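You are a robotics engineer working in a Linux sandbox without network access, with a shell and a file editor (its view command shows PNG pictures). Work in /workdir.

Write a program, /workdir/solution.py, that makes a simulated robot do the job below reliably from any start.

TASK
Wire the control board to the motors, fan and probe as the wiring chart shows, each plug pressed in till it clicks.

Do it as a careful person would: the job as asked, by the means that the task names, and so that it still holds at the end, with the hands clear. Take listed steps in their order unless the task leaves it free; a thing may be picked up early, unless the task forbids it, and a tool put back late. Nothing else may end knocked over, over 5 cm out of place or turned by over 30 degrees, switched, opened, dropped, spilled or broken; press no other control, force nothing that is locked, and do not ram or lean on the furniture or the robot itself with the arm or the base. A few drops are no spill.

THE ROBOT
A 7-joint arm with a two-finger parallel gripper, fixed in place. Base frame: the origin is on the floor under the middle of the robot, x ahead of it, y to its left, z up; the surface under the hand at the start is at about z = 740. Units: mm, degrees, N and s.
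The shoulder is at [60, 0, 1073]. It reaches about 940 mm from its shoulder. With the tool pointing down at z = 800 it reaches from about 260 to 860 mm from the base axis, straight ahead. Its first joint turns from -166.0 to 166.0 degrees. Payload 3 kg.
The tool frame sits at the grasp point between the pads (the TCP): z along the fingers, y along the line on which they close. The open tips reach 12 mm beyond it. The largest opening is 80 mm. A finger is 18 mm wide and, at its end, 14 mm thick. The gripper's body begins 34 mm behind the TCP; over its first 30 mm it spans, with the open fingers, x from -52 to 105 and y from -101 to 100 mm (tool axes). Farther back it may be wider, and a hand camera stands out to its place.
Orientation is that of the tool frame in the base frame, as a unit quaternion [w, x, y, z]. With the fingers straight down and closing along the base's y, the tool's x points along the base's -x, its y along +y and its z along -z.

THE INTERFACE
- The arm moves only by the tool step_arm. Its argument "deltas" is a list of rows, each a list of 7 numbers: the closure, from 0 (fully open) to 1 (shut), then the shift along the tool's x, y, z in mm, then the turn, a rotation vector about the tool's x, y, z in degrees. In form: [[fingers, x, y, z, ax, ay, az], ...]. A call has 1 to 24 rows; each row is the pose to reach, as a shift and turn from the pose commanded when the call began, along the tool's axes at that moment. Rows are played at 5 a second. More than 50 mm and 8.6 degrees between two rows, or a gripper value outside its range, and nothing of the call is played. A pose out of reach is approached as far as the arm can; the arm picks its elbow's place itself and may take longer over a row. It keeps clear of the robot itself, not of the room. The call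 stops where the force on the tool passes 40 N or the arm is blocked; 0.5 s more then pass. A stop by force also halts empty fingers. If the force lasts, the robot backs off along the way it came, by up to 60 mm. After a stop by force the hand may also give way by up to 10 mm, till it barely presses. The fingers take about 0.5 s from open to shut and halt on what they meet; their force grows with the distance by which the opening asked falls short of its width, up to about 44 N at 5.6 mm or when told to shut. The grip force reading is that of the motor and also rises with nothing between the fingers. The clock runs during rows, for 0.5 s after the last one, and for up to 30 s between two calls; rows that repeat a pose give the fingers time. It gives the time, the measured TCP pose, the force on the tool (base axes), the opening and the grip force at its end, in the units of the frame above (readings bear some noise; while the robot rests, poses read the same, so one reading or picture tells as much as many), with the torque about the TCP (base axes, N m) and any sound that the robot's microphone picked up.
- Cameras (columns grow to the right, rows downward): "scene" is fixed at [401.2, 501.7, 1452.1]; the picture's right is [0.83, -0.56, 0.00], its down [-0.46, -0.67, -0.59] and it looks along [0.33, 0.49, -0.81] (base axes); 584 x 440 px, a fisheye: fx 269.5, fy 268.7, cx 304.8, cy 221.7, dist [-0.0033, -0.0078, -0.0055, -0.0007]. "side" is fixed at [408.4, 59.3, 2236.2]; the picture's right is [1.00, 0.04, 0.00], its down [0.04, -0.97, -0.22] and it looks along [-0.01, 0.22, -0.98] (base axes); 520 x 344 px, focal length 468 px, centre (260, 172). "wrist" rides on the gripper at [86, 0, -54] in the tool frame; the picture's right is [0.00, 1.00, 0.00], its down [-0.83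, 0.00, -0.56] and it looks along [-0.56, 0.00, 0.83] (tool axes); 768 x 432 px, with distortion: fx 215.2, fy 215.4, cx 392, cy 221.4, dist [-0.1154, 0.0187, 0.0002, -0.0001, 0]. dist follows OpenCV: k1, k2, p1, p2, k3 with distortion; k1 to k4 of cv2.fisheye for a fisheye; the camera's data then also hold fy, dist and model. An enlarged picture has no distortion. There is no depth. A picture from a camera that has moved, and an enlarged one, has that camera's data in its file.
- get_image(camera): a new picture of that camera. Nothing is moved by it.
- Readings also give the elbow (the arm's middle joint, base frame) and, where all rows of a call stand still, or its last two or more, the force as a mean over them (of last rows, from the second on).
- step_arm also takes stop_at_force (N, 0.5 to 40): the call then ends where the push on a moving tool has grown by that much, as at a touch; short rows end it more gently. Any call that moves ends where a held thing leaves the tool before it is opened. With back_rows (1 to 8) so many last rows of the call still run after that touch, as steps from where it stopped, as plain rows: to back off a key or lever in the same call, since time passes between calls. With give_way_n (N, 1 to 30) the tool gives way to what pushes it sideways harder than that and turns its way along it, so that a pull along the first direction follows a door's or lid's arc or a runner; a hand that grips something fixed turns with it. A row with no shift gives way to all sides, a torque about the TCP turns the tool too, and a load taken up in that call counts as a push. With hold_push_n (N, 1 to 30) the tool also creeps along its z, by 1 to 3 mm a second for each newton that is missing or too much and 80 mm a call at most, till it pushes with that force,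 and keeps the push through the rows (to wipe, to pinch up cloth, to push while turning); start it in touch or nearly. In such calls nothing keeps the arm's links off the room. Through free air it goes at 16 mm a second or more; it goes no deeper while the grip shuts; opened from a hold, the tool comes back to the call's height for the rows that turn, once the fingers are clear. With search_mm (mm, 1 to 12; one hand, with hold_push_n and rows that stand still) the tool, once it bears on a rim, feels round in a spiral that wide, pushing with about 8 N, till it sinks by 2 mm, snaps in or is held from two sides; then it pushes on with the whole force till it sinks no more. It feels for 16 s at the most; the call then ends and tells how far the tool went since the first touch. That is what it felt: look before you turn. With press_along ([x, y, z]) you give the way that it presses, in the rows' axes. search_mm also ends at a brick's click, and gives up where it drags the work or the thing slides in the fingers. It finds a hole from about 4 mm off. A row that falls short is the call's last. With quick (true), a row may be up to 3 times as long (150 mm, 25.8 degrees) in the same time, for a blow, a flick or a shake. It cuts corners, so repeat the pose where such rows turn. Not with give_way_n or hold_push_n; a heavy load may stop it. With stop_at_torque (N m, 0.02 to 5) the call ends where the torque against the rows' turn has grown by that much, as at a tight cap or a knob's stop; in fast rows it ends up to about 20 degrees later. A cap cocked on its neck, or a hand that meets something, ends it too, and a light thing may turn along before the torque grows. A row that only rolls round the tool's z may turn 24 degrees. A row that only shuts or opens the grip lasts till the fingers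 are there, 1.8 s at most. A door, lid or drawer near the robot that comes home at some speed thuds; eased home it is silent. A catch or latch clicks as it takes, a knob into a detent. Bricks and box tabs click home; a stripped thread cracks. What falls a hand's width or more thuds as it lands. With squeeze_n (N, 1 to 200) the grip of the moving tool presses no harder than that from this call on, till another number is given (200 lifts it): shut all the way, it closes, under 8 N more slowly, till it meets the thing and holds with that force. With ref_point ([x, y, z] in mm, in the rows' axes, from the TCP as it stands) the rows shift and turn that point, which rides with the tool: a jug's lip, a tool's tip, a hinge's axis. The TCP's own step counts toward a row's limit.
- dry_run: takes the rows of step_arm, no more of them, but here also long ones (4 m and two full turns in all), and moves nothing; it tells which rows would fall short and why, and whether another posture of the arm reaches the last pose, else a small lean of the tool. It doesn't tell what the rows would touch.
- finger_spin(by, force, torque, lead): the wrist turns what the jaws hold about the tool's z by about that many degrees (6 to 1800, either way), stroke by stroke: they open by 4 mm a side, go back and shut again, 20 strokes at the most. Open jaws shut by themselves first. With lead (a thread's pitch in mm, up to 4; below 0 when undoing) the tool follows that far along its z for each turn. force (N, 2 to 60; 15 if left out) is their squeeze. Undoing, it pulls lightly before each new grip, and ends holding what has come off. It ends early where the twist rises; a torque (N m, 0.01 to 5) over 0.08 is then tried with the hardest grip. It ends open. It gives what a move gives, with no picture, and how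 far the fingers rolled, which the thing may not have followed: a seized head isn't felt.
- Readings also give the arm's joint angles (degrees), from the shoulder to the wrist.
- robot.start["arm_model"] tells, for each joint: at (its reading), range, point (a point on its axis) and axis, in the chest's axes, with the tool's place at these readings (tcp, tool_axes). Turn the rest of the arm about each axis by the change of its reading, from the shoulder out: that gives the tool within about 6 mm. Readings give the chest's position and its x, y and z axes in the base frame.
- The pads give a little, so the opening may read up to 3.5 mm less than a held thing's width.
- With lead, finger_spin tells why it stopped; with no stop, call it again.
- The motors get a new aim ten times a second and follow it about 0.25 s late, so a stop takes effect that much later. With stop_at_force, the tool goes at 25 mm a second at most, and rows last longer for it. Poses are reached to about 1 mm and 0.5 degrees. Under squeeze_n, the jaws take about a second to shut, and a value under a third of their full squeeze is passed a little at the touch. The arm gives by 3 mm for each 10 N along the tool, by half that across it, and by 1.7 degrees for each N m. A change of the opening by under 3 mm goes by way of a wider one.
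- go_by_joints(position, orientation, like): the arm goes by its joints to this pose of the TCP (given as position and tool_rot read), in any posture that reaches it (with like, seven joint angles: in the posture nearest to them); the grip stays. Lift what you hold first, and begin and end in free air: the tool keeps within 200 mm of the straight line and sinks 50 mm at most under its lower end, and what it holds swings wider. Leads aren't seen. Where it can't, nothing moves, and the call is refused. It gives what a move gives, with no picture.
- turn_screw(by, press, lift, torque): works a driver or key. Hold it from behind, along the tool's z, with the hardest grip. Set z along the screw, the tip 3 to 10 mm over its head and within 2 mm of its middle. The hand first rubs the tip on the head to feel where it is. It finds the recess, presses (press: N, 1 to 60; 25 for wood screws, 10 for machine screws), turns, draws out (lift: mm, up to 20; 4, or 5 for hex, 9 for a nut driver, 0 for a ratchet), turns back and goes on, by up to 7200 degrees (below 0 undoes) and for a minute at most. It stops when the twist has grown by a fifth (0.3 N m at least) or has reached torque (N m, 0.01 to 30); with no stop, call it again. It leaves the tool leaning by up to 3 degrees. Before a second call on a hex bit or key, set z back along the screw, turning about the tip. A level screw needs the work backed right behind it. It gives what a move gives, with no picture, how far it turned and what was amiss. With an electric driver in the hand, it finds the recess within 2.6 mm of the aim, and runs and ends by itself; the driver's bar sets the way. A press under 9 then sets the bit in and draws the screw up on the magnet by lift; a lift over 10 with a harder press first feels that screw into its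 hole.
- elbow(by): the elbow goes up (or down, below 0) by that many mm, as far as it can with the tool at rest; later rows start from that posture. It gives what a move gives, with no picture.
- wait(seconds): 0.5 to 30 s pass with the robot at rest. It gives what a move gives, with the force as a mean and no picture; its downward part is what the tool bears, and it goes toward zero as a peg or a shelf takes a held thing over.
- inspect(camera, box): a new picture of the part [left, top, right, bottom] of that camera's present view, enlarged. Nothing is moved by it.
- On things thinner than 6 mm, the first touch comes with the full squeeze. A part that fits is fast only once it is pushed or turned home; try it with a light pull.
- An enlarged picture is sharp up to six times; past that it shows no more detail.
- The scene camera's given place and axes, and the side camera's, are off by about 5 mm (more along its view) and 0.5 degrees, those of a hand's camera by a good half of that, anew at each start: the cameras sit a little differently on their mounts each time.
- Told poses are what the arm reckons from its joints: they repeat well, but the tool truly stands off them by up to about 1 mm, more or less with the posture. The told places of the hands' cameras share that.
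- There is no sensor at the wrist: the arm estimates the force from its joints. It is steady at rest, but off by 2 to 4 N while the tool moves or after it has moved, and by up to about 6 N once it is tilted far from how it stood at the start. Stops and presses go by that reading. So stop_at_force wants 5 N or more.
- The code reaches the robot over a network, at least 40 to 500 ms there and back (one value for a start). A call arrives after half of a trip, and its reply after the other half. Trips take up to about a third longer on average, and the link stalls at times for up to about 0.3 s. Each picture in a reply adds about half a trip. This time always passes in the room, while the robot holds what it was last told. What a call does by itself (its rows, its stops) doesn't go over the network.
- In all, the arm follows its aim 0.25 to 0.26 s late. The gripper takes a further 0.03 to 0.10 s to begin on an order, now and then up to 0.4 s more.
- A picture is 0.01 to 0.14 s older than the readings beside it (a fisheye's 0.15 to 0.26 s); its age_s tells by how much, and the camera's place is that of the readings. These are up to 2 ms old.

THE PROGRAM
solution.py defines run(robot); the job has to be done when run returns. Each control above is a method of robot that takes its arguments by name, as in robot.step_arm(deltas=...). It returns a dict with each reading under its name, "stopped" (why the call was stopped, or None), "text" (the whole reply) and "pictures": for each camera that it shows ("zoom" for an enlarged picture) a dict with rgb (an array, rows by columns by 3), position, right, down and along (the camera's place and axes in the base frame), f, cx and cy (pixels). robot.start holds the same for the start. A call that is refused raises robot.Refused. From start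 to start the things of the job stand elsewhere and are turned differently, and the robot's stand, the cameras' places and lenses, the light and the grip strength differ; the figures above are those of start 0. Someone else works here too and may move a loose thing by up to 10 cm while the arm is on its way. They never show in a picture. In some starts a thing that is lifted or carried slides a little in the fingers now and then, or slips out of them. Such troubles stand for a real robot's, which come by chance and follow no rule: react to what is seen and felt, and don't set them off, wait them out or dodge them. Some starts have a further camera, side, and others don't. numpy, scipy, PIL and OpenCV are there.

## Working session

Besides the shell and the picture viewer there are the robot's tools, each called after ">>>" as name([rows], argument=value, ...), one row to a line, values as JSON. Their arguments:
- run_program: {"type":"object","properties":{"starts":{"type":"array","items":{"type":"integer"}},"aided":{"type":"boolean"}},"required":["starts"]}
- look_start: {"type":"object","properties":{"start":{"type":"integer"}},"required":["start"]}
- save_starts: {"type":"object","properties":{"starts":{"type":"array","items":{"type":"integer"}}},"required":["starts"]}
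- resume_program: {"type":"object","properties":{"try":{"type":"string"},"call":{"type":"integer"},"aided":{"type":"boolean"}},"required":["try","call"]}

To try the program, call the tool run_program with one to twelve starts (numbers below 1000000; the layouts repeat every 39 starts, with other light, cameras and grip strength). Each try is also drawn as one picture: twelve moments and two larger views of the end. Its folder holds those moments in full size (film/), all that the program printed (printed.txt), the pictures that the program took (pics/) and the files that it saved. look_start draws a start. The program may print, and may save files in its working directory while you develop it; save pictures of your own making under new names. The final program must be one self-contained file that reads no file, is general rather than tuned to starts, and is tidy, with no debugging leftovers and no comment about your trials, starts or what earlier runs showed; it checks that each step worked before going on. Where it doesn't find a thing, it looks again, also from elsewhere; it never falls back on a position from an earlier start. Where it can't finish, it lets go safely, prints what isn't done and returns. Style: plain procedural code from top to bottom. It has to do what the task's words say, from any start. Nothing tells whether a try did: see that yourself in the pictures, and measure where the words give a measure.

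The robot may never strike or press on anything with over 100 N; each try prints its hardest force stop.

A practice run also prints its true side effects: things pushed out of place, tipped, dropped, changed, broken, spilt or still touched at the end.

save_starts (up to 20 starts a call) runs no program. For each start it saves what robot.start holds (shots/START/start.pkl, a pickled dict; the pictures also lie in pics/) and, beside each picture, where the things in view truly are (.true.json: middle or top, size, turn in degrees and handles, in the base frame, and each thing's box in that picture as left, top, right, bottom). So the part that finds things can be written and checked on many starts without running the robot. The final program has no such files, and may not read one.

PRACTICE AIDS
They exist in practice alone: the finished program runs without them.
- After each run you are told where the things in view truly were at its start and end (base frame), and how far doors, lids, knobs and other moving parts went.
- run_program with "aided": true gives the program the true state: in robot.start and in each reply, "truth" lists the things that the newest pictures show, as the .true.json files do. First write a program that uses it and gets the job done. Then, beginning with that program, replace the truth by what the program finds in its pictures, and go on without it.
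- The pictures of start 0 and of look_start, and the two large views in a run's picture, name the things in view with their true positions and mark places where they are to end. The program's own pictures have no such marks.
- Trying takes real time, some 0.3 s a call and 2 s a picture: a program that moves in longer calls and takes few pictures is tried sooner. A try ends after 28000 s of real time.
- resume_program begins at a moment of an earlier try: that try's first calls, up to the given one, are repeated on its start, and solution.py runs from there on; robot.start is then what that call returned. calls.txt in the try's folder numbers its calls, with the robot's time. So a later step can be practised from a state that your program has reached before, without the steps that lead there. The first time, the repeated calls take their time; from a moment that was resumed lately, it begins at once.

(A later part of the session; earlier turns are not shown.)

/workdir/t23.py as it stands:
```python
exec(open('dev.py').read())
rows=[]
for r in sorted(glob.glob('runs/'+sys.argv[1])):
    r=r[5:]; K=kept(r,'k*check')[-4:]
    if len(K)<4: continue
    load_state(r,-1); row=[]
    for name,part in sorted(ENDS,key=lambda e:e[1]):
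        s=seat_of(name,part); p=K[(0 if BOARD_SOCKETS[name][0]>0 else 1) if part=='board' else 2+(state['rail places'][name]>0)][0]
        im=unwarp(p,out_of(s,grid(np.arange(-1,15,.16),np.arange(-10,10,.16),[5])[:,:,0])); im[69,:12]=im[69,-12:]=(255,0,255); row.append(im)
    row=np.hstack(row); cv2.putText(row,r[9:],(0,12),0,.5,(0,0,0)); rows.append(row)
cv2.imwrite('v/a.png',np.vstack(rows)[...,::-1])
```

>>> run_program(starts=[169,276,242,296,284,254,263,269,270,272])

```text
start 169: the program ran to its end; ended at 817 s after 510 calls; force stops 0; side effects: none; picture: runs/041_start169/film.png
truly, at the start (base frame, mm): yellow lead middle [636.0, 86.0, 743.0]; yellow plug middle [510.0, 144.0, 745.0], turned 69.0 degrees; yellow plug middle [760.0, 25.0, 745.0], turned -116.0 degrees; green lead middle [152.0, 478.0, 742.0]; green plug middle [66.0, 587.0, 745.0], turned 39.0 degrees; green plug middle [242.0, 373.0, 745.0], turned -141.0 degrees; blue lead middle [202.0, 450.0, 742.0]; blue plug middle [125.0, 565.0, 745.0], turned 35.0 degrees; blue plug middle [284.0, 338.0, 745.0], turned -145.0 degrees; purple lead middle [583.0, 95.0, 742.0]; purple plug middle [486.0, 194.0, 745.0], turned 49.0 degrees; purple plug middle [679.0, -5.0, 745.0], turned -135.0 degrees; red lead middle [659.0, 189.0, 742.0]; red plug middle [590.0, 309.0, 745.0], turned 29.0 degrees; red plug middle [725.0, 67.0, 745.0], turned -151.0 degrees; orange lead middle [364.0, 560.0, 742.0]
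truly, at the end (base frame, mm): yellow lead middle [426.0, 381.0, 797.0]; yellow plug middle [487.0, 439.0, 776.0], turned -45.0 degrees; yellow plug middle [400.0, 365.0, 775.0], turned 135.0 degrees; green lead middle [404.0, 389.0, 794.0]; green plug middle [420.0, 342.0, 776.0], turned 135.0 degrees; green plug middle [437.0, 490.0, 776.0], turned -45.0 degrees; blue lead middle [496.0, 293.0, 780.0]; blue plug middle [441.0, 321.0, 776.0], turned 135.0 degrees; blue plug middle [589.0, 337.0, 776.0], turned -45.0 degrees; purple lead middle [467.0, 339.0, 788.0]; purple plug middle [538.0, 388.0, 776.0], turned -45.0 degrees; purple plug middle [464.0, 301.0, 775.0], turned 135.0 degrees; red lead middle [372.0, 425.0, 781.0]; red plug middle [363.0, 346.0, 775.0], turned 135.0 degrees; red plug middle [386.0, 541.0, 776.0], turned -45.0 degrees; orange lead middle [525.0, 275.0, 779.0]
All twelve plugs clicked home.

start 276: the program ran to its end; ended at 720 s after 408 calls; force stops 0; side effects: none; picture: runs/041_start276/film.png
truly, at the start (base frame, mm): yellow lead middle [450.0, 163.0, 742.0]; yellow plug middle [337.0, 243.0, 745.0], turned 55.0 degrees; yellow plug middle [563.0, 84.0, 745.0], turned -125.0 degrees; green lead middle [114.0, 487.0, 742.0]; green plug middle [15.0, 584.0, 745.0], turned 47.0 degrees; green plug middle [216.0, 394.0, 745.0], turned -133.0 degrees; blue lead middle [209.0, 545.0, 742.0]; blue plug middle [107.0, 640.0, 745.0], turned 48.0 degrees; blue plug middle [313.0, 455.0, 745.0], turned -132.0 degrees; purple lead middle [573.0, 148.0, 742.0]; purple plug middle [479.0, 250.0, 745.0], turned 43.0 degrees; purple plug middle [668.0, 47.0, 745.0], turned -137.0 degrees; red lead middle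 [642.0, 270.0, 742.0]; red plug middle [536.0, 359.0, 745.0], turned 49.0 degrees; red plug middle [745.0, 177.0, 745.0], turned -131.0 degrees; orange lead middle [247.0, 576.0, 742.0]
truly, at the end (base frame, mm): yellow lead middle [391.0, 414.0, 796.0]; yellow plug middle [452.0, 475.0, 776.0], turned -45.0 degrees; yellow plug middle [365.0, 400.0, 775.0], turned 135.0 degrees; green lead middle [368.0, 426.0, 789.0]; green plug middle [385.0, 377.0, 776.0], turned 135.0 degrees; green plug middle [401.0, 526.0, 776.0], turned -45.0 degrees; blue lead middle [455.0, 340.0, 787.0]; blue plug middle [554.0, 373.0, 776.0], turned -45.0 degrees; blue plug middle [406.0, 357.0, 776.0], turned 135.0 degrees; purple lead middle [430.0, 376.0, 786.0]; purple plug middle [503.0, 424.0, 776.0], turned -45.0 degrees; purple plug middle [428.0, 337.0, 775.0], turned 135.0 degrees; red lead middle [336.0, 461.0, 781.0]; red plug middle [327.0, 381.0, 775.0], turned 135.0 degrees; red plug middle [350.0, 577.0, 776.0], turned -45.0 degrees; orange lead middle [488.0, 309.0, 781.0]
All twelve plugs clicked home.

start 242: the program ran to its end; ended at 652 s after 440 calls; force stops 0; side effects: none; picture: runs/041_start242/film.png
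truly, at the start (base frame, mm): yellow lead middle [477.0, 141.0, 742.0]; yellow plug middle [362.0, 218.0, 745.0], turned 56.0 degrees; yellow plug middle [592.0, 65.0, 745.0], turned -124.0 degrees; green lead middle [156.0, 432.0, 742.0]; green plug middle [60.0, 532.0, 745.0], turned 45.0 degrees; green plug middle [255.0, 335.0, 745.0], turned -135.0 degrees; blue lead middle [166.0, 544.0, 742.0]; blue plug middle [101.0, 666.0, 745.0], turned 29.0 degrees; blue plug middle [236.0, 424.0, 745.0], turned -151.0 degrees; purple lead middle [605.0, 145.0, 742.0]; purple plug middle [477.0, 198.0, 745.0], turned 68.0 degrees; purple plug middle [734.0, 94.0, 745.0], turned -112.0 degrees; red lead middle [653.0, 248.0, 742.0]; red plug middle [532.0, 316.0, 745.0], turned 60.0 degrees; red plug middle [771.0, 176.0, 745.0], turned -120.0 degrees; orange lead middle [217.0, 643.0, 742.0]
truly, at the end (base frame, mm): yellow lead middle [393.0, 419.0, 795.0]; yellow plug middle [365.0, 400.0, 775.0], turned 135.0 degrees; yellow plug middle [452.0, 475.0, 776.0], turned -45.0 degrees; green lead middle [368.0, 426.0, 789.0]; green plug middle [385.0, 378.0, 775.0], turned 135.0 degrees; green plug middle [401.0, 526.0, 776.0], turned -45.0 degrees; blue lead middle [455.0, 344.0, 787.0]; blue plug middle [408.0, 358.0, 775.0], turned 133.0 degrees; blue plug middle [554.0, 373.0, 776.0], turned -45.0 degrees; purple lead middle [432.0, 377.0, 786.0]; purple plug middle [503.0, 424.0, 776.0], turned -45.0 degrees; purple plug middle [429.0, 337.0, 775.0], turned 134.0 degrees; red lead middle [336.0, 461.0, 780.0]; red plug middle [327.0, 381.0, 775.0], turned 135.0 degrees; red plug middle [350.0, 577.0, 776.0], turned -45.0 degrees; orange lead middle [488.0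, 309.0, 778.0]
All twelve plugs clicked home.

start 296: the program ran to its end; ended at 699 s after 445 calls; force stops 0; side effects: none; picture: runs/041_start296/film.png
truly, at the start (base frame, mm): yellow lead middle [561.0, 75.0, 742.0]; yellow plug middle [468.0, 177.0, 745.0], turned 43.0 degrees; yellow plug middle [655.0, -27.0, 745.0], turned -137.0 degrees; green lead middle [134.0, 496.0, 742.0]; green plug middle [24.0, 581.0, 745.0], turned 53.0 degrees; green plug middle [246.0, 415.0, 745.0], turned -127.0 degrees; blue lead middle [248.0, 493.0, 742.0]; blue plug middle [203.0, 624.0, 745.0], turned 20.0 degrees; blue plug middle [298.0, 364.0, 745.0], turned -160.0 degrees; purple lead middle [601.0, 368.0, 742.0]; purple plug middle [487.0, 447.0, 745.0], turned 55.0 degrees; purple plug middle [715.0, 289.0, 745.0], turned -125.0 degrees; red lead middle [717.0, 252.0, 742.0]; red plug middle [588.0, 301.0, 745.0], turned 68.0 degrees; red plug middle [845.0, 199.0, 745.0], turned -112.0 degrees; orange lead middle [244.0, 663.0, 742.0]
truly, at the end (base frame, mm): yellow lead middle [426.0, 450.0, 797.0]; yellow plug middle [488.0, 510.0, 776.0], turned -45.0 degrees; yellow plug middle [400.0, 435.0, 775.0], turned 135.0 degrees; green lead middle [428.0, 464.0, 792.0]; green plug middle [420.0, 413.0, 775.0], turned 135.0 degrees; green plug middle [436.0, 561.0, 777.0], turned -45.0 degrees; blue lead middle [492.0, 374.0, 788.0]; blue plug middle [589.0, 408.0, 776.0], turned -45.0 degrees; blue plug middle [442.0, 392.0, 775.0], turned 135.0 degrees; purple lead middle [467.0, 409.0, 787.0]; purple plug middle [464.0, 372.0, 775.0], turned 135.0 degrees; purple plug middle [539.0, 459.0, 776.0], turned -45.0 degrees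; red lead middle [372.0, 496.0, 781.0]; red plug middle [362.0, 416.0, 775.0], turned 135.0 degrees; red plug middle [386.0, 612.0, 776.0], turned -45.0 degrees; orange lead middle [523.0, 346.0, 780.0]
All twelve plugs clicked home.

start 284: the program ran to its end; ended at 844 s after 517 calls; force stops 0; side effects: none; picture: runs/041_start284/film.png
truly, at the start (base frame, mm): yellow lead middle [477.0, 129.0, 742.0]; yellow plug middle [353.0, 190.0, 745.0], turned 68.0 degrees; yellow plug middle [595.0, 57.0, 745.0], turned -124.0 degrees; green lead middle [139.0, 496.0, 742.0]; green plug middle [60.0, 610.0, 745.0], turned 36.0 degrees; green plug middle [222.0, 386.0, 745.0], turned -144.0 degrees; blue lead middle [71.0, 534.0, 742.0]; blue plug middle [0.0, 653.0, 745.0], turned 32.0 degrees; blue plug middle [146.0, 417.0, 745.0], turned -148.0 degrees; purple lead middle [417.0, 200.0, 742.0]; purple plug middle [293.0, 261.0, 745.0], turned 64.0 degrees; purple plug middle [542.0, 139.0, 745.0], turned -116.0 degrees; red lead middle [554.0, 274.0, 742.0]; red plug middle [479.0, 390.0, 745.0], turned 32.0 degrees; red plug middle [626.0, 155.0, 745.0], turned -148.0 degrees; orange lead middle [194.0, 640.0, 742.0]
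truly, at the end (base frame, mm): yellow lead middle [360.0, 447.0, 795.0]; yellow plug middle [329.0, 436.0, 775.0], turned 135.0 degrees; yellow plug middle [417.0, 510.0, 776.0], turned -45.0 degrees; green lead middle [333.0, 462.0, 788.0]; green plug middle [349.0, 413.0, 775.0], turned 135.0 degrees; green plug middle [366.0, 561.0, 776.0], turned -45.0 degrees; blue lead middle [418.0, 376.0, 788.0]; blue plug middle [371.0, 392.0, 776.0], turned 135.0 degrees; blue plug middle [519.0, 408.0, 776.0], turned -45.0 degrees; purple lead middle [395.0, 412.0, 786.0]; purple plug middle [393.0, 372.0, 775.0], turned 136.0 degrees; purple plug middle [468.0, 459.0, 776.0], turned -45.0 degrees; red lead middle [301.0, 497.0, 781.0]; red plug middle [292.0, 416.0, 775.0], turned 135.0 degrees; red plug middle [315.0, 612.0, 776.0], turned -45.0 degrees; orange lead middle [453.0, 345.0, 781.0]
All twelve plugs clicked home.

start 254: the program ran to its end; ended at 632 s after 413 calls; force stops 0; side effects: none; picture: runs/041_start254/film.png
truly, at the start (base frame, mm): yellow lead middle [429.0, -204.0, 742.0]; yellow plug middle [417.0, -66.0, 745.0], turned 5.0 degrees; yellow plug middle [443.0, -342.0, 745.0], turned -175.0 degrees; green lead middle [452.0, 410.0, 743.0]; green plug middle [470.0, 546.0, 745.0], turned 0.0 degrees; green plug middle [422.0, 275.0, 745.0], turned 164.0 degrees; blue lead middle [443.0, 366.0, 742.0]; blue plug middle [401.0, 496.0, 745.0], turned 11.0 degrees; blue plug middle [506.0, 244.0, 745.0], turned -156.0 degrees; purple lead middle [582.0, -134.0, 742.0]; purple plug middle [632.0, -5.0, 745.0], turned -22.0 degrees; purple plug middle [533.0, -263.0, 745.0], turned 159.0 degrees; red lead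 middle [628.0, -204.0, 742.0]; red plug middle [632.0, -66.0, 745.0], turned -10.0 degrees; red plug middle [633.0, -342.0, 745.0], turned -176.0 degrees; orange lead middle [560.0, 387.0, 742.0]
truly, at the end (base frame, mm): yellow lead middle [574.0, 110.0, 794.0]; yellow plug middle [541.0, 125.0, 775.0], turned 90.0 degrees; yellow plug middle [655.0, 116.0, 776.0], turned -90.0 degrees; green lead middle [561.0, 142.0, 788.0]; green plug middle [539.0, 95.0, 776.0], turned 90.0 degrees; green plug middle [655.0, 188.0, 776.0], turned -90.0 degrees; blue lead middle [563.0, 24.0, 782.0]; blue plug middle [539.0, 65.0, 776.0], turned 90.0 degrees; blue plug middle [655.0, -28.0, 776.0], turned -90.0 degrees; purple lead middle [571.0, 60.0, 788.0]; purple plug middle [542.0, 35.0, 775.0], turned 90.0 degrees; purple plug middle [655.0, 44.0, 776.0], turned -90.0 degrees; red lead middle [563.0, 190.0, 780.0]; red plug middle [501.0, 138.0, 775.0], turned 90.0 degrees; red plug middle [655.0, 260.0, 776.0], turned -90.0 degrees; orange lead middle [564.0, -26.0, 779.0]
All twelve plugs clicked home.

start 263: the program ran to its end; ended at 702 s after 461 calls; force stops 0; side effects: none; picture: runs/041_start263/film.png
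truly, at the start (base frame, mm): yellow lead middle [645.0, 212.0, 742.0]; yellow plug middle [559.0, 321.0, 745.0], turned 40.0 degrees; yellow plug middle [731.0, 104.0, 745.0], turned -141.0 degrees; green lead middle [192.0, 707.0, 742.0]; green plug middle [109.0, 818.0, 745.0], turned 38.0 degrees; green plug middle [278.0, 599.0, 745.0], turned -142.0 degrees; blue lead middle [252.0, 673.0, 742.0]; blue plug middle [182.0, 793.0, 745.0], turned 31.0 degrees; blue plug middle [326.0, 556.0, 745.0], turned -149.0 degrees; purple lead middle [597.0, 275.0, 743.0]; purple plug middle [464.0, 308.0, 745.0], turned 72.0 degrees; purple plug middle [734.0, 270.0, 745.0], turned -84.0 degrees; red lead middle [728.0, 351.0, 742.0]; red plug middle [605.0, 415.0, 745.0], turned 62.0 degrees; red plug middle [849.0, 284.0, 745.0], turned -118.0 degrees; orange lead middle [399.0, 696.0, 742.0]
truly, at the end (base frame, mm): yellow lead middle [463.0, 558.0, 796.0]; yellow plug middle [523.0, 616.0, 776.0], turned -45.0 degrees; yellow plug middle [435.0, 542.0, 774.0], turned 135.0 degrees; green lead middle [439.0, 568.0, 790.0]; green plug middle [456.0, 519.0, 775.0], turned 135.0 degrees; green plug middle [472.0, 667.0, 776.0], turned -45.0 degrees; blue lead middle [525.0, 483.0, 785.0]; blue plug middle [477.0, 498.0, 775.0], turned 136.0 degrees; blue plug middle [625.0, 514.0, 776.0], turned -45.0 degrees; purple lead middle [502.0, 518.0, 786.0]; purple plug middle [573.0, 565.0, 775.0], turned -46.0 degrees; purple plug middle [500.0, 478.0, 775.0], turned 134.0 degrees; red lead middle [409.0, 602.0, 778.0]; red plug middle [398.0, 523.0, 774.0], turned 135.0 degrees; red plug middle [421.0, 718.0, 776.0], turned -45.0 degrees; orange lead middle [559.0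, 446.0, 780.0]
Setback: the plug did not click
All twelve plugs clicked home.

start 269: the program ran to its end; ended at 795 s after 451 calls; force stops 0; side effects: none; picture: runs/041_start269/film.png
truly, at the start (base frame, mm): yellow lead middle [728.0, 112.0, 742.0]; yellow plug middle [596.0, 153.0, 745.0], turned 73.0 degrees; yellow plug middle [861.0, 71.0, 745.0], turned -107.0 degrees; green lead middle [298.0, 390.0, 742.0]; green plug middle [211.0, 499.0, 745.0], turned 40.0 degrees; green plug middle [388.0, 285.0, 745.0], turned -140.0 degrees; blue lead middle [299.0, 572.0, 742.0]; blue plug middle [192.0, 660.0, 745.0], turned 52.0 degrees; blue plug middle [409.0, 488.0, 745.0], turned -128.0 degrees; purple lead middle [813.0, 207.0, 742.0]; purple plug middle [698.0, 284.0, 745.0], turned 57.0 degrees; purple plug middle [929.0, 131.0, 745.0], turned -123.0 degrees; red lead middle [791.0, 154.0, 742.0]; red plug middle [670.0, 220.0, 745.0], turned 60.0 degrees; red plug middle [910.0, 83.0, 745.0], turned -120.0 degrees; orange lead middle [332.0, 604.0, 742.0]
truly, at the end (base frame, mm): yellow lead middle [531.0, 419.0, 797.0]; yellow plug middle [594.0, 475.0, 776.0], turned -45.0 degrees; yellow plug middle [506.0, 400.0, 775.0], turned 135.0 degrees; green lead middle [504.0, 431.0, 787.0]; green plug middle [543.0, 526.0, 776.0], turned -45.0 degrees; green plug middle [526.0, 378.0, 775.0], turned 135.0 degrees; blue lead middle [599.0, 333.0, 779.0]; blue plug middle [548.0, 357.0, 775.0], turned 135.0 degrees; blue plug middle [695.0, 373.0, 776.0], turned -45.0 degrees; purple lead middle [575.0, 373.0, 790.0]; purple plug middle [570.0, 336.0, 775.0], turned 135.0 degrees; purple plug middle [645.0,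 424.0, 776.0], turned -45.0 degrees; red lead middle [477.0, 463.0, 782.0]; red plug middle [492.0, 577.0, 776.0], turned -45.0 degrees; red plug middle [469.0, 381.0, 775.0], turned 135.0 degrees; orange lead middle [631.0, 308.0, 777.0]
All twelve plugs clicked home.

start 270: the program ran to its end; ended at 1042 s after 624 calls; force stops 1, the hardest at 40 N; side effects: none; picture: runs/041_start270/film.png
truly, at the start (base frame, mm): yellow lead middle [583.0, 170.0, 742.0]; yellow plug middle [468.0, 246.0, 745.0], turned 56.0 degrees; yellow plug middle [699.0, 93.0, 745.0], turned -124.0 degrees; green lead middle [311.0, 427.0, 742.0]; green plug middle [248.0, 551.0, 745.0], turned 28.0 degrees; green plug middle [378.0, 306.0, 745.0], turned -152.0 degrees; blue lead middle [325.0, 608.0, 742.0]; blue plug middle [267.0, 734.0, 745.0], turned 26.0 degrees; blue plug middle [388.0, 485.0, 745.0], turned -154.0 degrees; purple lead middle [718.0, 304.0, 742.0]; purple plug middle [627.0, 408.0, 745.0], turned 41.0 degrees; purple plug middle [810.0, 200.0, 745.0], turned -139.0 degrees; red lead middle [704.0, 364.0, 742.0]; red plug middle [599.0, 455.0, 745.0], turned 48.0 degrees; red plug middle [806.0, 270.0, 745.0], turned -132.0 degrees; orange lead middle [413.0, 664.0, 742.0]
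truly, at the end (base frame, mm): yellow lead middle [501.0, 448.0, 793.0]; yellow plug middle [471.0, 436.0, 775.0], turned 135.0 degrees; yellow plug middle [558.0, 510.0, 776.0], turned -45.0 degrees; green lead middle [476.0, 463.0, 791.0]; green plug middle [507.0, 561.0, 776.0], turned -45.0 degrees; green plug middle [491.0, 413.0, 776.0], turned 135.0 degrees; blue lead middle [560.0, 376.0, 784.0]; blue plug middle [512.0, 392.0, 776.0], turned 135.0 degrees; blue plug middle [660.0, 408.0, 776.0], turned -45.0 degrees; purple lead middle [541.0, 404.0, 792.0]; purple plug middle [535.0, 372.0, 775.0], turned 135.0 degrees; purple plug middle [609.0, 459.0, 776.0], turned -45.0 degrees; red lead middle [433.0, 509.0, 784.0]; red plug middle [456.0, 612.0, 776.0], turned -45.0 degrees; red plug middle [433.0, 416.0, 775.0], turned 135.0 degrees; orange lead middle [596.0, 342.0, 777.0]
Setback: something is in the fingers' way
Setback: a place is out of reach
Setback: a place is out of reach
Setback: a place is out of reach
Setback: a place is out of reach
Setback: a place is out of reach
Setback: a place is out of reach
Setback: a place is out of reach
Setback: a place is out of reach
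Setback: a place is out of reach
Setback: a place is out of reach
Setback: the plug lies on its side
Setback: the plug lies on its side
All twelve plugs clicked home.

start 272: the program ran to its end; ended at 632 s after 421 calls; force stops 0; side effects: none; picture: runs/041_start272/film.png
truly, at the start (base frame, mm): yellow lead middle [489.0, -216.0, 742.0]; yellow plug middle [444.0, -84.0, 745.0], turned 19.0 degrees; yellow plug middle [534.0, -346.0, 745.0], turned -161.0 degrees; green lead middle [397.0, 388.0, 742.0]; green plug middle [404.0, 527.0, 745.0], turned -2.0 degrees; green plug middle [394.0, 250.0, 745.0], turned 178.0 degrees; blue lead middle [459.0, 285.0, 742.0]; blue plug middle [528.0, 406.0, 745.0], turned -29.0 degrees; blue plug middle [394.0, 163.0, 745.0], turned 151.0 degrees; purple lead middle [513.0, -176.0, 743.0]; purple plug middle [560.0, -46.0, 745.0], turned -19.0 degrees; purple plug middle [467.0, -307.0, 745.0], turned 161.0 degrees; red lead middle [581.0, -162.0, 742.0]; red plug middle [602.0, -25.0, 745.0], turned -10.0 degrees; red plug middle [556.0, -298.0, 745.0], turned 170.0 degrees; orange lead middle [606.0, 338.0, 742.0]
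truly, at the end (base frame, mm): yellow lead middle [561.0, 121.0, 776.0]; yellow plug middle [541.0, 125.0, 775.0], turned 89.0 degrees; yellow plug middle [655.0, 116.0, 776.0], turned -90.0 degrees; green lead middle [563.0, 147.0, 789.0]; green plug middle [540.0, 96.0, 775.0], turned 91.0 degrees; green plug middle [655.0, 188.0, 777.0], turned -90.0 degrees; blue lead middle [562.0, 18.0, 788.0]; blue plug middle [655.0, -28.0, 776.0], turned -90.0 degrees; blue plug middle [539.0, 65.0, 775.0], turned 90.0 degrees; purple lead middle [570.0, 42.0, 797.0]; purple plug middle [541.0, 35.0, 775.0], turned 90.0 degrees; purple plug middle [655.0, 44.0, 776.0], turned -90.0 degrees; red lead middle [565.0, 188.0, 782.0]; red plug middle [501.0, 138.0, 775.0], turned 90.0 degrees; red plug middle [655.0, 260.0, 776.0], turned -90.0 degrees; orange lead middle [564.0, -26.0, 780.0]
All twelve plugs clicked home.
```

```bash
cd /workdir; cat ev.sh lg.sh; sh ev.sh 041_start270 200 170 | head -150; python t23.py '041*' | tail -30
```

```text
# ev.sh run [n]
grep -E "FLATTEN|LAYDOWN|PICK|PRESS|TROUBLE|REFUSED|SLID|SHIFT|CHECK|pop|thud|left the" runs/$1/dbg.txt | grep -v "loose set() standing set()" | grep -vE "PRESS.*snap$" | sed 's/array//g; s/  */ /g; s/\[ /[/g; s/ \]/]/g; s/\.[0-9]*//g; s/[(),]//g' | cut -c1-${3:-100} | head -${2:-40}
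# lg.sh run from to
awk -v a=$2 -v b=$3 '{n=substr($1,2)+0; if(n>=a&&n<=b)print}' runs/$1/dbg.txt | grep -v " park " | sed 's/array//g; s/  */ /g; s/\[ /[/g; s/ \]/]/g' | cut -c1-${4:-130}
[21 35] PICK FEED rail [[362 73] -92 [90 90] 84] 4
[51 87] PICK FEED board [[220 -40] -96] 2
[84 140] PICK Z rail [[-142 -23] -112 [-397  64] 73] 8
[114 194] PICK Z board [[313 -0] -82] 2
[140 238]  [14 -28 46] F [1 2 0] w 0 [-33 69 61 127 -152 34 92] STOP stopped in row 13: the held thing left the tool; the commanded pose is now the measured one EXTRA {'s
[149 251] PICK X rail [[91 -135] 104 [357  -82] -80] 8
[179 302] PICK X board [[-200 -26] 82] 2
[212 356] PICK Y rail [[-22 -156] -109 [-280 -77] 76] 7
[243 418] PICK Y board [[-281 -68] 110] 2
[268 462]  [-15 -28 46] F [1 0 0] w 4 [-30 69 62 129 -152 38 94] STOP stopped in row 13: the held thing left the tool; the commanded pose is now the measured one EXTRA {'
[277 474] PICK PROBE rail [[-375 154] 72 [-122 80] -104] 3
[289 495] REFUSED [38 16 -33 94 11 52 -186]
[310 541] PICK PROBE board [[354 -68] -110] 2
[342 598] PICK FAN rail [[308 120] -84 [32 103] 93] 0
[351 611] SHIFT FAN [281 117 11] -132 31
[355 621] TROUBLE something is in the fingers' way
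[360 625] TROUBLE a place is out of reach
[365 630] TROUBLE a place is out of reach
[370 635] TROUBLE a place is out of reach
[375 640] TROUBLE a place is out of reach
[380 644] TROUBLE a place is out of reach
[385 649] TROUBLE a place is out of reach
[390 653] TROUBLE a place is out of reach
[395 657] TROUBLE a place is out of reach
[400 661] TROUBLE a place is out of reach
[405 665] TROUBLE a place is out of reach
[410 669] PICK FAN rail [[309 121] -85 [32 103] 94] 0
[419 682] SHIFT FAN [278 118 11] -131 31
[424 693] LAYDOWN FAN
[447 737] PICK FAN rail [[-402 -32] 111 [-136 14] -83] 8
[456 756] FLATTEN FAN 5 [-9 -88] 10
[457 757] TROUBLE the plug lies on its side
[475 783] PICK FAN rail [[-403 -31] 110 [-136 14] -83] 8
[484 802] FLATTEN FAN 5 [0 88] 10
[485 803] TROUBLE the plug lies on its side
[503 827] PICK FAN board [[-403 -31] 110 [-136 15] -82] 4
[512 846] FLATTEN FAN 5 [-1 89] 10
[544 899] PICK FAN rail [[-202 51] 114] 0
[555 920]  [-57 -50 59] F [-0 1 -1] w 10 [-28 66 65 134 -143 43 91] EXTRA {'heard': 'pop' 'stops so far': '1 the hardest at 40 N'}
[570 952] FLUSH FAN rail [0 0 1] popsnap
[586 976] PICK FAN board [[-321 -29] 87] 2
```

```bash
cd /workdir && sh lg.sh 041_start270 340 372 220; ls runs/041_start270 | grep -E "^[sm]3[3-6]"; cat t23.py; cat mont.py
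```

```text
[340 598.4] . [0.2 54.7 340.3] F [0.4 -1.2 0.7] w 79.8 [65 46 -41 55 23 111 -14]
[342 598.4] PICK FAN rail [(([308.7, 120.1]), -84), (([32.6, 103.]), 93)] 0
[342 598.4] plan 1.13 1 1
[343 602.9] . [139.9 -106.6 317.2] F [1.2 1.9 -1.] w 79.8 [37 -6 -11 128 0 54 -19]
[345 602.9] plan 0.76 1 1
[346 606.7] . [-139.9 -106.5 316.8] F [1.4 1.5 2.4] w 79.8 [67 -8 -8 131 -2 53 15]
[348 606.7] plan 1.06 1 1
[349 611.8] . [-0.2 55. 339.7] F [1.1 0.3 0.] w 79.8 [43 40 0 56 -1 108 -2]
[351 611.8] SHIFT FAN [281.6 117.9 11.9] -132.54 31.0
[351 611.8] plan 1.87 1 1
[352 616.6] . [281.8 117.6 101.6] F [1.1 1.4 0.2] w 79.8 [20 60 2 58 -2 61 -70]
[353 618.2] . [281.3 117.9 102.2] F [1.2 0.4 -0.2] w 31.0 [20 60 2 58 -2 62 -70]
[354 619.8] . [281. 117.9 27.7] F [0.7 1.4 1.2] w 31.0 [20 68 2 54 -3 57 -70]
[355 621.2] . [281.3 118.7 21.8] F [0.6 1.1 3.7] w 30.8 [20 69 2 53 -3 57 -70] STOP stopped in row 4: the force on the tool changed by as much as was asked; the commanded pose now lies on the row's line, as far along as 
[355 621.2] TROUBLE something is in the fingers' way
[358 623.2] . [281.3 118.6 22.] F [1.7 1.2 2.2] w 35.8 [20 70 3 53 -2 58 -70]
[359 624.7] . [281.4 118.5 61.7] F [1.5 2. -0.8] w 35.9 [20 65 3 56 -3 60 -70]
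[360 625.9] . [281. 118.3 91.2] F [2.1 1.6 -0.8] w 35.9 [20 61 3 57 -3 61 -70]
[360 625.9] plan inf 1 0
[360 625.9] TROUBLE a place is out of reach
[363 627.9] . [281. 118.7 91.7] F [1.9 1.2 -0.4] w 40.9 [20 61 3 57 -3 61 -70]
[364 629.5] . [281. 117.8 131.8] F [1.1 0.2 0.4] w 40.9 [20 58 3 58 -3 64 -70]
[365 630.6] . [280.9 119. 161.6] F [2.8 0.1 0.1] w 40.9 [20 56 4 57 -3 67 -70]
[365 630.6] plan inf 1 0
[365 630.6] TROUBLE a place is out of reach
[368 632.8] . [281. 119.2 161.8] F [2.7 0.3 0.2] w 45.8 [20 56 4 57 -3 67 -70]
[369 634.4] . [281.3 119.2 201.9] F [2.1 2.1 -0.7] w 45.8 [20 54 4 55 -3 72 -70]
[370 635.5] . [281. 119.4 232.5] F [2.3 2.7 -1.1] w 45.8 [20 53 4 52 -3 75 -70]
[370 635.5] plan inf 1 0
[370 635.5] TROUBLE a place is out of reach
m342.jpg
m345.jpg
m348.jpg
m351.jpg
s355_trouble.jpg
s356_trouble.jpg
s360_trouble.jpg
s361_trouble.jpg
s365_trouble.jpg
s366_trouble.jpg
exec(open('dev.py').read())
rows=[]
for r in sorted(glob.glob('runs/'+sys.argv[1])):
    r=r[5:]; K=kept(r,'k*check')[-4:]
    if len(K)<4: continue
    load_state(r,-1); row=[]
    for name,part in sorted(ENDS,key=lambda e:e[1]):
        s=seat_of(name,part); p=K[(0 if BOARD_SOCKETS[name][0]>0 else 1) if part=='board' else 2+(state['rail places'][name]>0)][0]
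        im=unwarp(p,out_of(s,grid(np.arange(-1,15,.16),np.arange(-10,10,.16),[5])[:,:,0])); im[69,:12]=im[69,-12:]=(255,0,255); row.append(im)
    row=np.hstack(row); cv2.putText(row,r[9:],(0,12),0,.5,(0,0,0)); rows.append(row)
cv2.imwrite('v/a.png',np.vstack(rows)[...,::-1])
import cv2,numpy as np
def mont(ims,name='/workdir/v/a.png',cols=3,w=512,h=None,rgb=True,labels=None):
    h=h or int(w*ims[0].shape[0]/ims[0].shape[1]); o=[]
    for k,i in enumerate(ims):
        if i.ndim==2: i=np.dstack([i]*3)
        s=min(w/i.shape[1],h/i.shape[0]); j=cv2.resize(i,(int(i.shape[1]*s),int(i.shape[0]*s)),interpolation=cv2.INTER_AREA if s<1 else cv2.INTER_CUBIC)
        c=np.zeros((h,w,3),np.uint8); c[:j.shape[0],:j.shape[1]]=j[...,::-1] if rgb else j
        cv2.putText(c,str(labels[k] if labels else k),(3,15),0,.5,(0,255,255),1); o.append(c)
    while len(o)%cols: o.append(o[0]*0)
    cv2.imwrite(name,np.vstack([np.hstack(o[i:i+cols]) for i in range(0,len(o),cols)]))
```

```bash
cd /workdir && grep -n "STOP" runs/041_start270/dbg.txt | grep -v "as was asked" | cut -c1-330; sh lg.sh 041_start270 395 447 150
```

```text
54:[40 71.0]    . [ 36.  106.6  46.1] F [ 0.8 -0.6 -0.1] w 14.0 [  28   47   11  104  -21    8 -172] STOP stopped in row 6: it sank and bears again, or is held from two sides; the commanded pose is now the measured one EXTRA {'the tool went since the first touch': [3.9, 4.0, 0.4], 'heard': 'snap', 'stopped in row 6': 'it sank an
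94:[72 123.8]    . [ 45.  -11.5  43.9] F [1.9 0.3 1.3] w 14.2 [  94   52  -51  124  149   36 -118] STOP stopped in row 6: it sank and bears again, or is held from two sides; the commanded pose is now the measured one EXTRA {'the tool went since the first touch': [-0.5, -0.4, -6.0], 'heard': 'snap', 'stopped in row 6': 'it sank a
134:[103 177.2]    . [107.8 106.7  46.7] F [ 1.9  1.4 -0.5] w 14.0 [  12   50   20  100  -35   12 -169] STOP stopped in row 6: it sank and bears again, or is held from two sides; the commanded pose is now the measured one EXTRA {'the tool went since the first touch': [3.5, 4.4, 0.5], 'heard': 'snap', 'stopped in row 6': 'it sank
176:[136 230.4]    . [ 15.2 -10.4  44.3] F [2.7 0.6 1.2] w 14.2 [ -30   70   61  124 -151   33   90] STOP stopped in row 6: it sank and bears again, or is held from two sides; the commanded pose is now the measured one EXTRA {'the tool went since the first touch': [-0.2, -0.5, -5.9], 'heard': 'snap', 'stopped in row 6': 'it sank
182:[140 238.6]    . [ 14.6 -28.2  46.4] F [1.8 2.6 0.6] w 0.0 [ -33   69   61  127 -152   34   92] STOP stopped in row 13: the held thing left the tool; the commanded pose is now the measured one EXTRA {'stopped in row 13': 'the held thing left the tool; the commanded pose is now the measured one'}
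217:[168 285.8]    . [-36.3 106.4  46.1] F [ 1.6 -0.8 -1.6] w 14.0 [  37   46    7  104  -26    8 -160] STOP stopped in row 6: it sank and bears again, or is held from two sides; the commanded pose is now the measured one EXTRA {'the tool went since the first touch': [4.1, 3.9, 0.5], 'heard': 'snap', 'stopped in row 6': 'it sank
258:[201 341.1]    . [-45.1 -11.   44.4] F [2.1 1.6 2.3] w 14.2 [ -23   68   61  126 -151   39   97] STOP stopped in row 6: it sank and bears again, or is held from two sides; the commanded pose is now the measured one EXTRA {'the tool went since the first touch': [-0.9, 0.0, -5.7], 'heard': 'snap', 'stopped in row 6': 'it sank 
298:[232 401.9]    . [-108.7  105.6   47.5] F [-2.1 -1.7 -0.5] w 14.0 [  46   46    4  103  -26    9 -152] STOP stopped in row 6: it sank and bears again, or is held from two sides; the commanded pose is now the measured one EXTRA {'the tool went since the first touch': [3.7, 4.8, 0.6], 'heard': 'snap', 'stopped in row 6': 'it s
340:[264 454.4]    . [-15.1 -10.7  44.2] F [2.3 0.  1.4] w 14.2 [ -26   67   60  125 -151   36   96] STOP stopped in row 6: it sank and bears again, or is held from two sides; the commanded pose is now the measured one EXTRA {'the tool went since the first touch': [-0.4, -0.3, -5.6], 'heard': 'snap', 'stopped in row 6': 'it sank
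346:[268 462.6]    . [-15.8 -28.1  46.6] F [1.9 0.  0.7] w 4.0 [ -30   69   62  129 -152   38   94] STOP stopped in row 13: the held thing left the tool; the commanded pose is now the measured one EXTRA {'stopped in row 13': 'the held thing left the tool; the commanded pose is now the measured one'}
384:[299 523.4]    . [179.8 106.   45.4] F [ 0.7 -1.8  0.6] w 12.0 [   4   54   24   96  -32   14 -180] STOP stopped in row 6: it sank and bears again, or is held from two sides; the commanded pose is now the measured one EXTRA {'the tool went since the first touch': [3.4, 4.9, 0.3], 'heard': 'snap', 'stopped in row 6': 'it sank
423:[330 581.5]    . [ 58.2 -51.3  44.1] F [0.9 1.9 1. ] w 12.1 [  90   44  -48  131  150   37 -129] STOP stopped in row 6: it sank and bears again, or is held from two sides; the commanded pose is now the measured one EXTRA {'the tool went since the first touch': [-0.4, 0.2, -6.1], 'heard': 'snap', 'stopped in row 6': 'it sank 
518:[423 692.4]    . [277.9 118.3  12.3] F [ 3.1 -0.5 -1.1] w 31.0 [ 20  71   3  52  -3  57 -70] STOP stopped in row 5: the force on the tool passed its limit at 40 N (the readings are from after the stop); the commanded pose is now the measured one EXTRA {'stops so far': '1, the hardest at 40 N', 'stopped in row 5': 'the force 
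722:[533 884.1]    . [-73.3 -39.9  48.6] F [ 0.8 -1.9  1.6] w 8.8 [117  65 -57 114  11  45 106] STOP stopped in row 6: it sank and bears again, or is held from two sides; the commanded pose is now the measured one EXTRA {'the tool went since the first touch': [-1.0, 0.7, -6.2], 'heard': 'snap', 'stops so far': '1, the hardest at
764:[567 947.5]    . [-180.2  104.    47.5] F [-0.1 -1.4  0.4] w 10.1 [  25   55   34   96 -129   24  -69] STOP stopped in row 6: it sank and bears again, or is held from two sides; the commanded pose is now the measured one EXTRA {'the tool went since the first touch': [4.1, 4.1, 0.7], 'heard': 'snap', 'stops so far': '1, the h
838:[608 1016.6]    . [-57.9 -50.9  44.9] F [1.9 0.2 1.1] w 10.1 [ -28   68   62  134 -154   44   99] STOP stopped in row 6: it sank and bears again, or is held from two sides; the commanded pose is now the measured one EXTRA {'the tool went since the first touch': [-0.6, -0.4, -5.6], 'heard': 'snap', 'stops so far': '1, the har
[395 657.6] . [275.9 108.4 363.1] F [0.5 0.1 1.1] w 70.9 [22 55 0 29 0 96 -71] EXTRA {'out of reach, approached as far as the arm can': 'row 1 (row 1:
[395 657.6] plan inf 1 0
[395 657.6] TROUBLE a place is out of reach
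[398 659.5] . [276.2 108.4 363.3] F [0.8 0.4 0.9] w 76.0 [22 54 0 30 0 95 -71]
[399 660.5] . [276.3 107.4 366.7] F [0.4 0.1 -0.5] w 76.0 [22 55 0 28 0 96 -71] EXTRA {'out of reach, approached as far as the arm can': 'row 1 (row 1
[400 661.5] . [275. 105.2 372.6] F [1. -0.7 0.4] w 76.0 [22 53 0 31 0 95 -71] EXTRA {'out of reach, approached as far as the arm can': 'row 1 (row 1: 
[400 661.5] plan inf 1 0
[400 661.5] TROUBLE a place is out of reach
[403 663.5] . [275. 105.2 372.7] F [1.3 -0.3 0.4] w 79.9 [22 53 0 31 0 95 -71]
[404 664.5] . [274.9 104.3 374.4] F [0.9 -0.2 0.5] w 79.9 [22 53 0 31 0 95 -71] EXTRA {'out of reach, approached as far as the arm can': 'row 1 (row 1
[405 665.4] . [273.9 102.6 380.5] F [1.9 -0.8 1.4] w 79.9 [22 54 0 29 0 97 -70] EXTRA {'out of reach, approached as far as the arm can': 'row 1 (row 1
[405 665.4] plan inf 1 0
[405 665.4] TROUBLE a place is out of reach
[407 665.4] STATE
[407 665.4] plan 1.35 1 1
[408 669.0] . [-0.8 55.2 339.8] F [2.2 0.2 1.1] w 79.9 [44 41 -2 55 0 109 -3]
[410 669.0] PICK FAN rail [(([309.8, 121.8]), -85), (([32.4, 103.6]), 94)] 0
[410 669.0] plan 0.98 1 1
[411 673.6] . [139.6 -106.6 317.1] F [0.3 2.7 1.] w 79.9 [30 -6 -4 128 1 54 -20]
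[413 673.6] plan 0.77 1 1
[414 677.5] . [-140.1 -106.9 316.7] F [2. 0.9 0.9] w 79.9 [56 -8 2 131 -1 53 14]
[416 677.5] plan 1.04 1 1
[417 682.6] . [0. 54.9 340.] F [0.6 -0.2 -0.8] w 79.9 [43 40 0 56 -1 108 -2]
[419 682.6] SHIFT FAN [278. 118.8 11.9] -131.81 31.0
[419 682.6] plan 1.86 1 1
[420 687.6] . [277.7 118.7 101.2] F [1.2 2.1 0.6] w 79.9 [21 60 2 59 -2 61 -70]
[421 689.0] . [277.7 118.6 101.5] F [1.3 2.3 0.6] w 31.0 [21 60 2 59 -2 61 -70]
[422 690.5] . [278. 119.2 28.8] F [3.3 0.4 0.5] w 31.0 [21 68 2 55 -3 57 -70]
[423 692.4] . [277.9 118.3 12.3] F [3.1 -0.5 -1.1] w 31.0 [20 71 3 52 -3 57 -70] STOP stopped in row 5: the force on the tool passed its limit at 40 N
[424 693.8] . [277.9 118.2 12.4] F [2.6 -0.7 -0.7] w 2.2 [20 71 3 52 -3 57 -70] EXTRA {'stops so far': '1, the hardest at 40 N'}
[424 693.8] LAYDOWN FAN
[425 695.4] . [277.3 118.2 62.9] F [2.3 -0.4 -0.3] w 2.2 [20 64 3 57 -3 60 -70] EXTRA {'stops so far': '1, the hardest at 40 N'}
[425 695.4] plan 6.08 5 5
[426 698.1] . [269.8 19.7 399.9] F [1. 1.1 -1.8] w 2.0 [22 13 -1 96 -13 55 -64] EXTRA {'stops so far': '1, the hardest at 40 N'}
[427 702.6] . [-200.5 -20.4 380.3] F [1.4 2.7 0.3] w 2.0 [50 -2 12 119 -2 43 89] EXTRA {'stops so far': '1, the hardest at 40 N'}
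[428 704.1] . [-200.2 -19.9 259.9] F [1.7 3.2 0.5] w 2.0 [66 7 -5 126 -2 28 89] EXTRA {'stops so far': '1, the hardest at 40 N'}
[429 705.5] . [-260. -19.7 189.6] F [2.5 0.5 -1.2] w 2.0 [82 19 -15 119 6 31 88] EXTRA {'stops so far': '1, the hardest at 40 N'}
[430 707.6] . [-329.7 -19.5 119.9] F [1.8 2. 0.1] w 2.0 [86 32 -13 108 11 35 91] EXTRA {'stops so far': '1, the hardest at 40 N'}
[431 713.3] . [-370.2 -20.7 21.5] F [-0.6 0.2 -0.2] w 2.0 [85 48 -10 96 12 38 94] EXTRA {'stops so far': '1, the hardest at 40 N'}
[432 714.5] . [-370.4 -20.4 22.1] F [0. 0.1 0.2] w 5.9 [85 48 -10 96 12 38 94] EXTRA {'stops so far': '1, the hardest at 40 N'}
[433 716.0] . [-370.4 -20.8 62.5] F [1.1 -1. -0.5] w 5.9 [86 43 -11 97 11 41 94] EXTRA {'stops so far': '1, the hardest at 40 N'}
[434 717.2] . [-369.7 -21.1 91.7] F [2.3 0.4 -0.2] w 5.9 [86 40 -12 98 10 43 95] EXTRA {'stops so far': '1, the hardest at 40 N'}
[434 717.2] plan 0.73 1 1
[435 718.6] . [-370.2 -20.7 219.8] F [3.8 2.2 0.2] w 5.9 [76 27 -5 98 27 55 81] EXTRA {'stops so far': '1, the hardest at 40 N'}
[436 720.2] . [-370.1 -20.3 219.8] F [3.9 2.3 -0.3] w 79.9 [76 27 -5 98 27 55 81] EXTRA {'stops so far': '1, the hardest at 40 N'}
[436 720.2] STATE
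[436 720.2] plan 1.48 1 1
[437 724.4] . [16.5 -52.2 150.5] F [1.1 1.2 -0.2] w 79.9 [49 13 -7 136 26 20 -52] EXTRA {'stops so far': '1, the hardest at 40 N'}
[438 724.4] check X board 1.0 1.0 False
[438 724.4] check Y board 1.0 0.93 False
[438 724.4] check Z board 1.0 0.93 False
[438 724.4] check FEED board 1.0 0.94 False
[438 724.4] check FAN board 0.0 0.0 False
[438 724.4] check PROBE board 1.0 1.0 False
[438 724.4] plan 1.22 1 1
[439 728.2] . [-16.8 -51.4 150.6] F [2.7 0.7 0.4] w 79.9 [52 13 -8 137 -14 17 37] EXTRA {'stops so far': '1, the hardest at 40 N'}
[440 728.2] check X board 1.0 1.0 False
[440 728.2] check Y board 1.0 0.95 False
[440 728.2] check Z board 1.0 0.96 False
[440 728.2] check FEED board 1.0 1.0 False
[440 728.2] check FAN board 0.0 0.0 False
[440 728.2] check PROBE board 1.0 1.0 False
[440 728.2] plan 0.99 1 1
[441 731.5] . [-100.4 100.8 206.7] F [2.3 -0.9 2.8] w 79.9 [44 40 10 77 -5 71 9] EXTRA {'stops so far': '1, the hardest at 40 N'}
[442 731.5] check X rail 1.0 1.0 False
[442 731.5] check Y rail 1.0 1.0 False
[442 731.5] check Z rail 1.0 1.0 False
[442 731.5] check FEED rail 1.0 1.0 False
[442 731.5] check FAN rail 0.0 0.0 False
[442 731.5] check PROBE rail 1.0 1.0 False
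[442 731.5] plan 0.72 1 1
[443 734.4] . [98.8 101.2 206.1] F [0.1 -0.3 -0.3] w 79.9 [35 41 1 74 -2 72 -9] EXTRA {'stops so far': '1, the hardest at 40 N'}
[444 734.4] check X rail 1.0 1.0 False
[444 734.4] check Y rail 1.0 1.0 False
[444 734.4] check Z rail 1.0 1.0 False
[444 734.4] check FEED rail 1.0 1.0 False
[444 734.4] check FAN rail 0.0 0.0 False
[444 734.4] check PROBE rail 1.0 1.0 False
[444 734.4] CHECK loose set() standing set()
[444 734.4] plan 0.79 1 1
[445 737.6] . [0.8 54.5 340.] F [2.7 -0.9 0.4] w 79.9 [41 40 3 56 -2 108 -2] EXTRA {'stops so far': '1, the hardest at 40 N'}
[447 737.6] PICK FAN rail [(([-402.4, -32.7]), 111), (([-136.9, 14.]), -83)] 8
[447 737.6] plan 3.17 1 1
```

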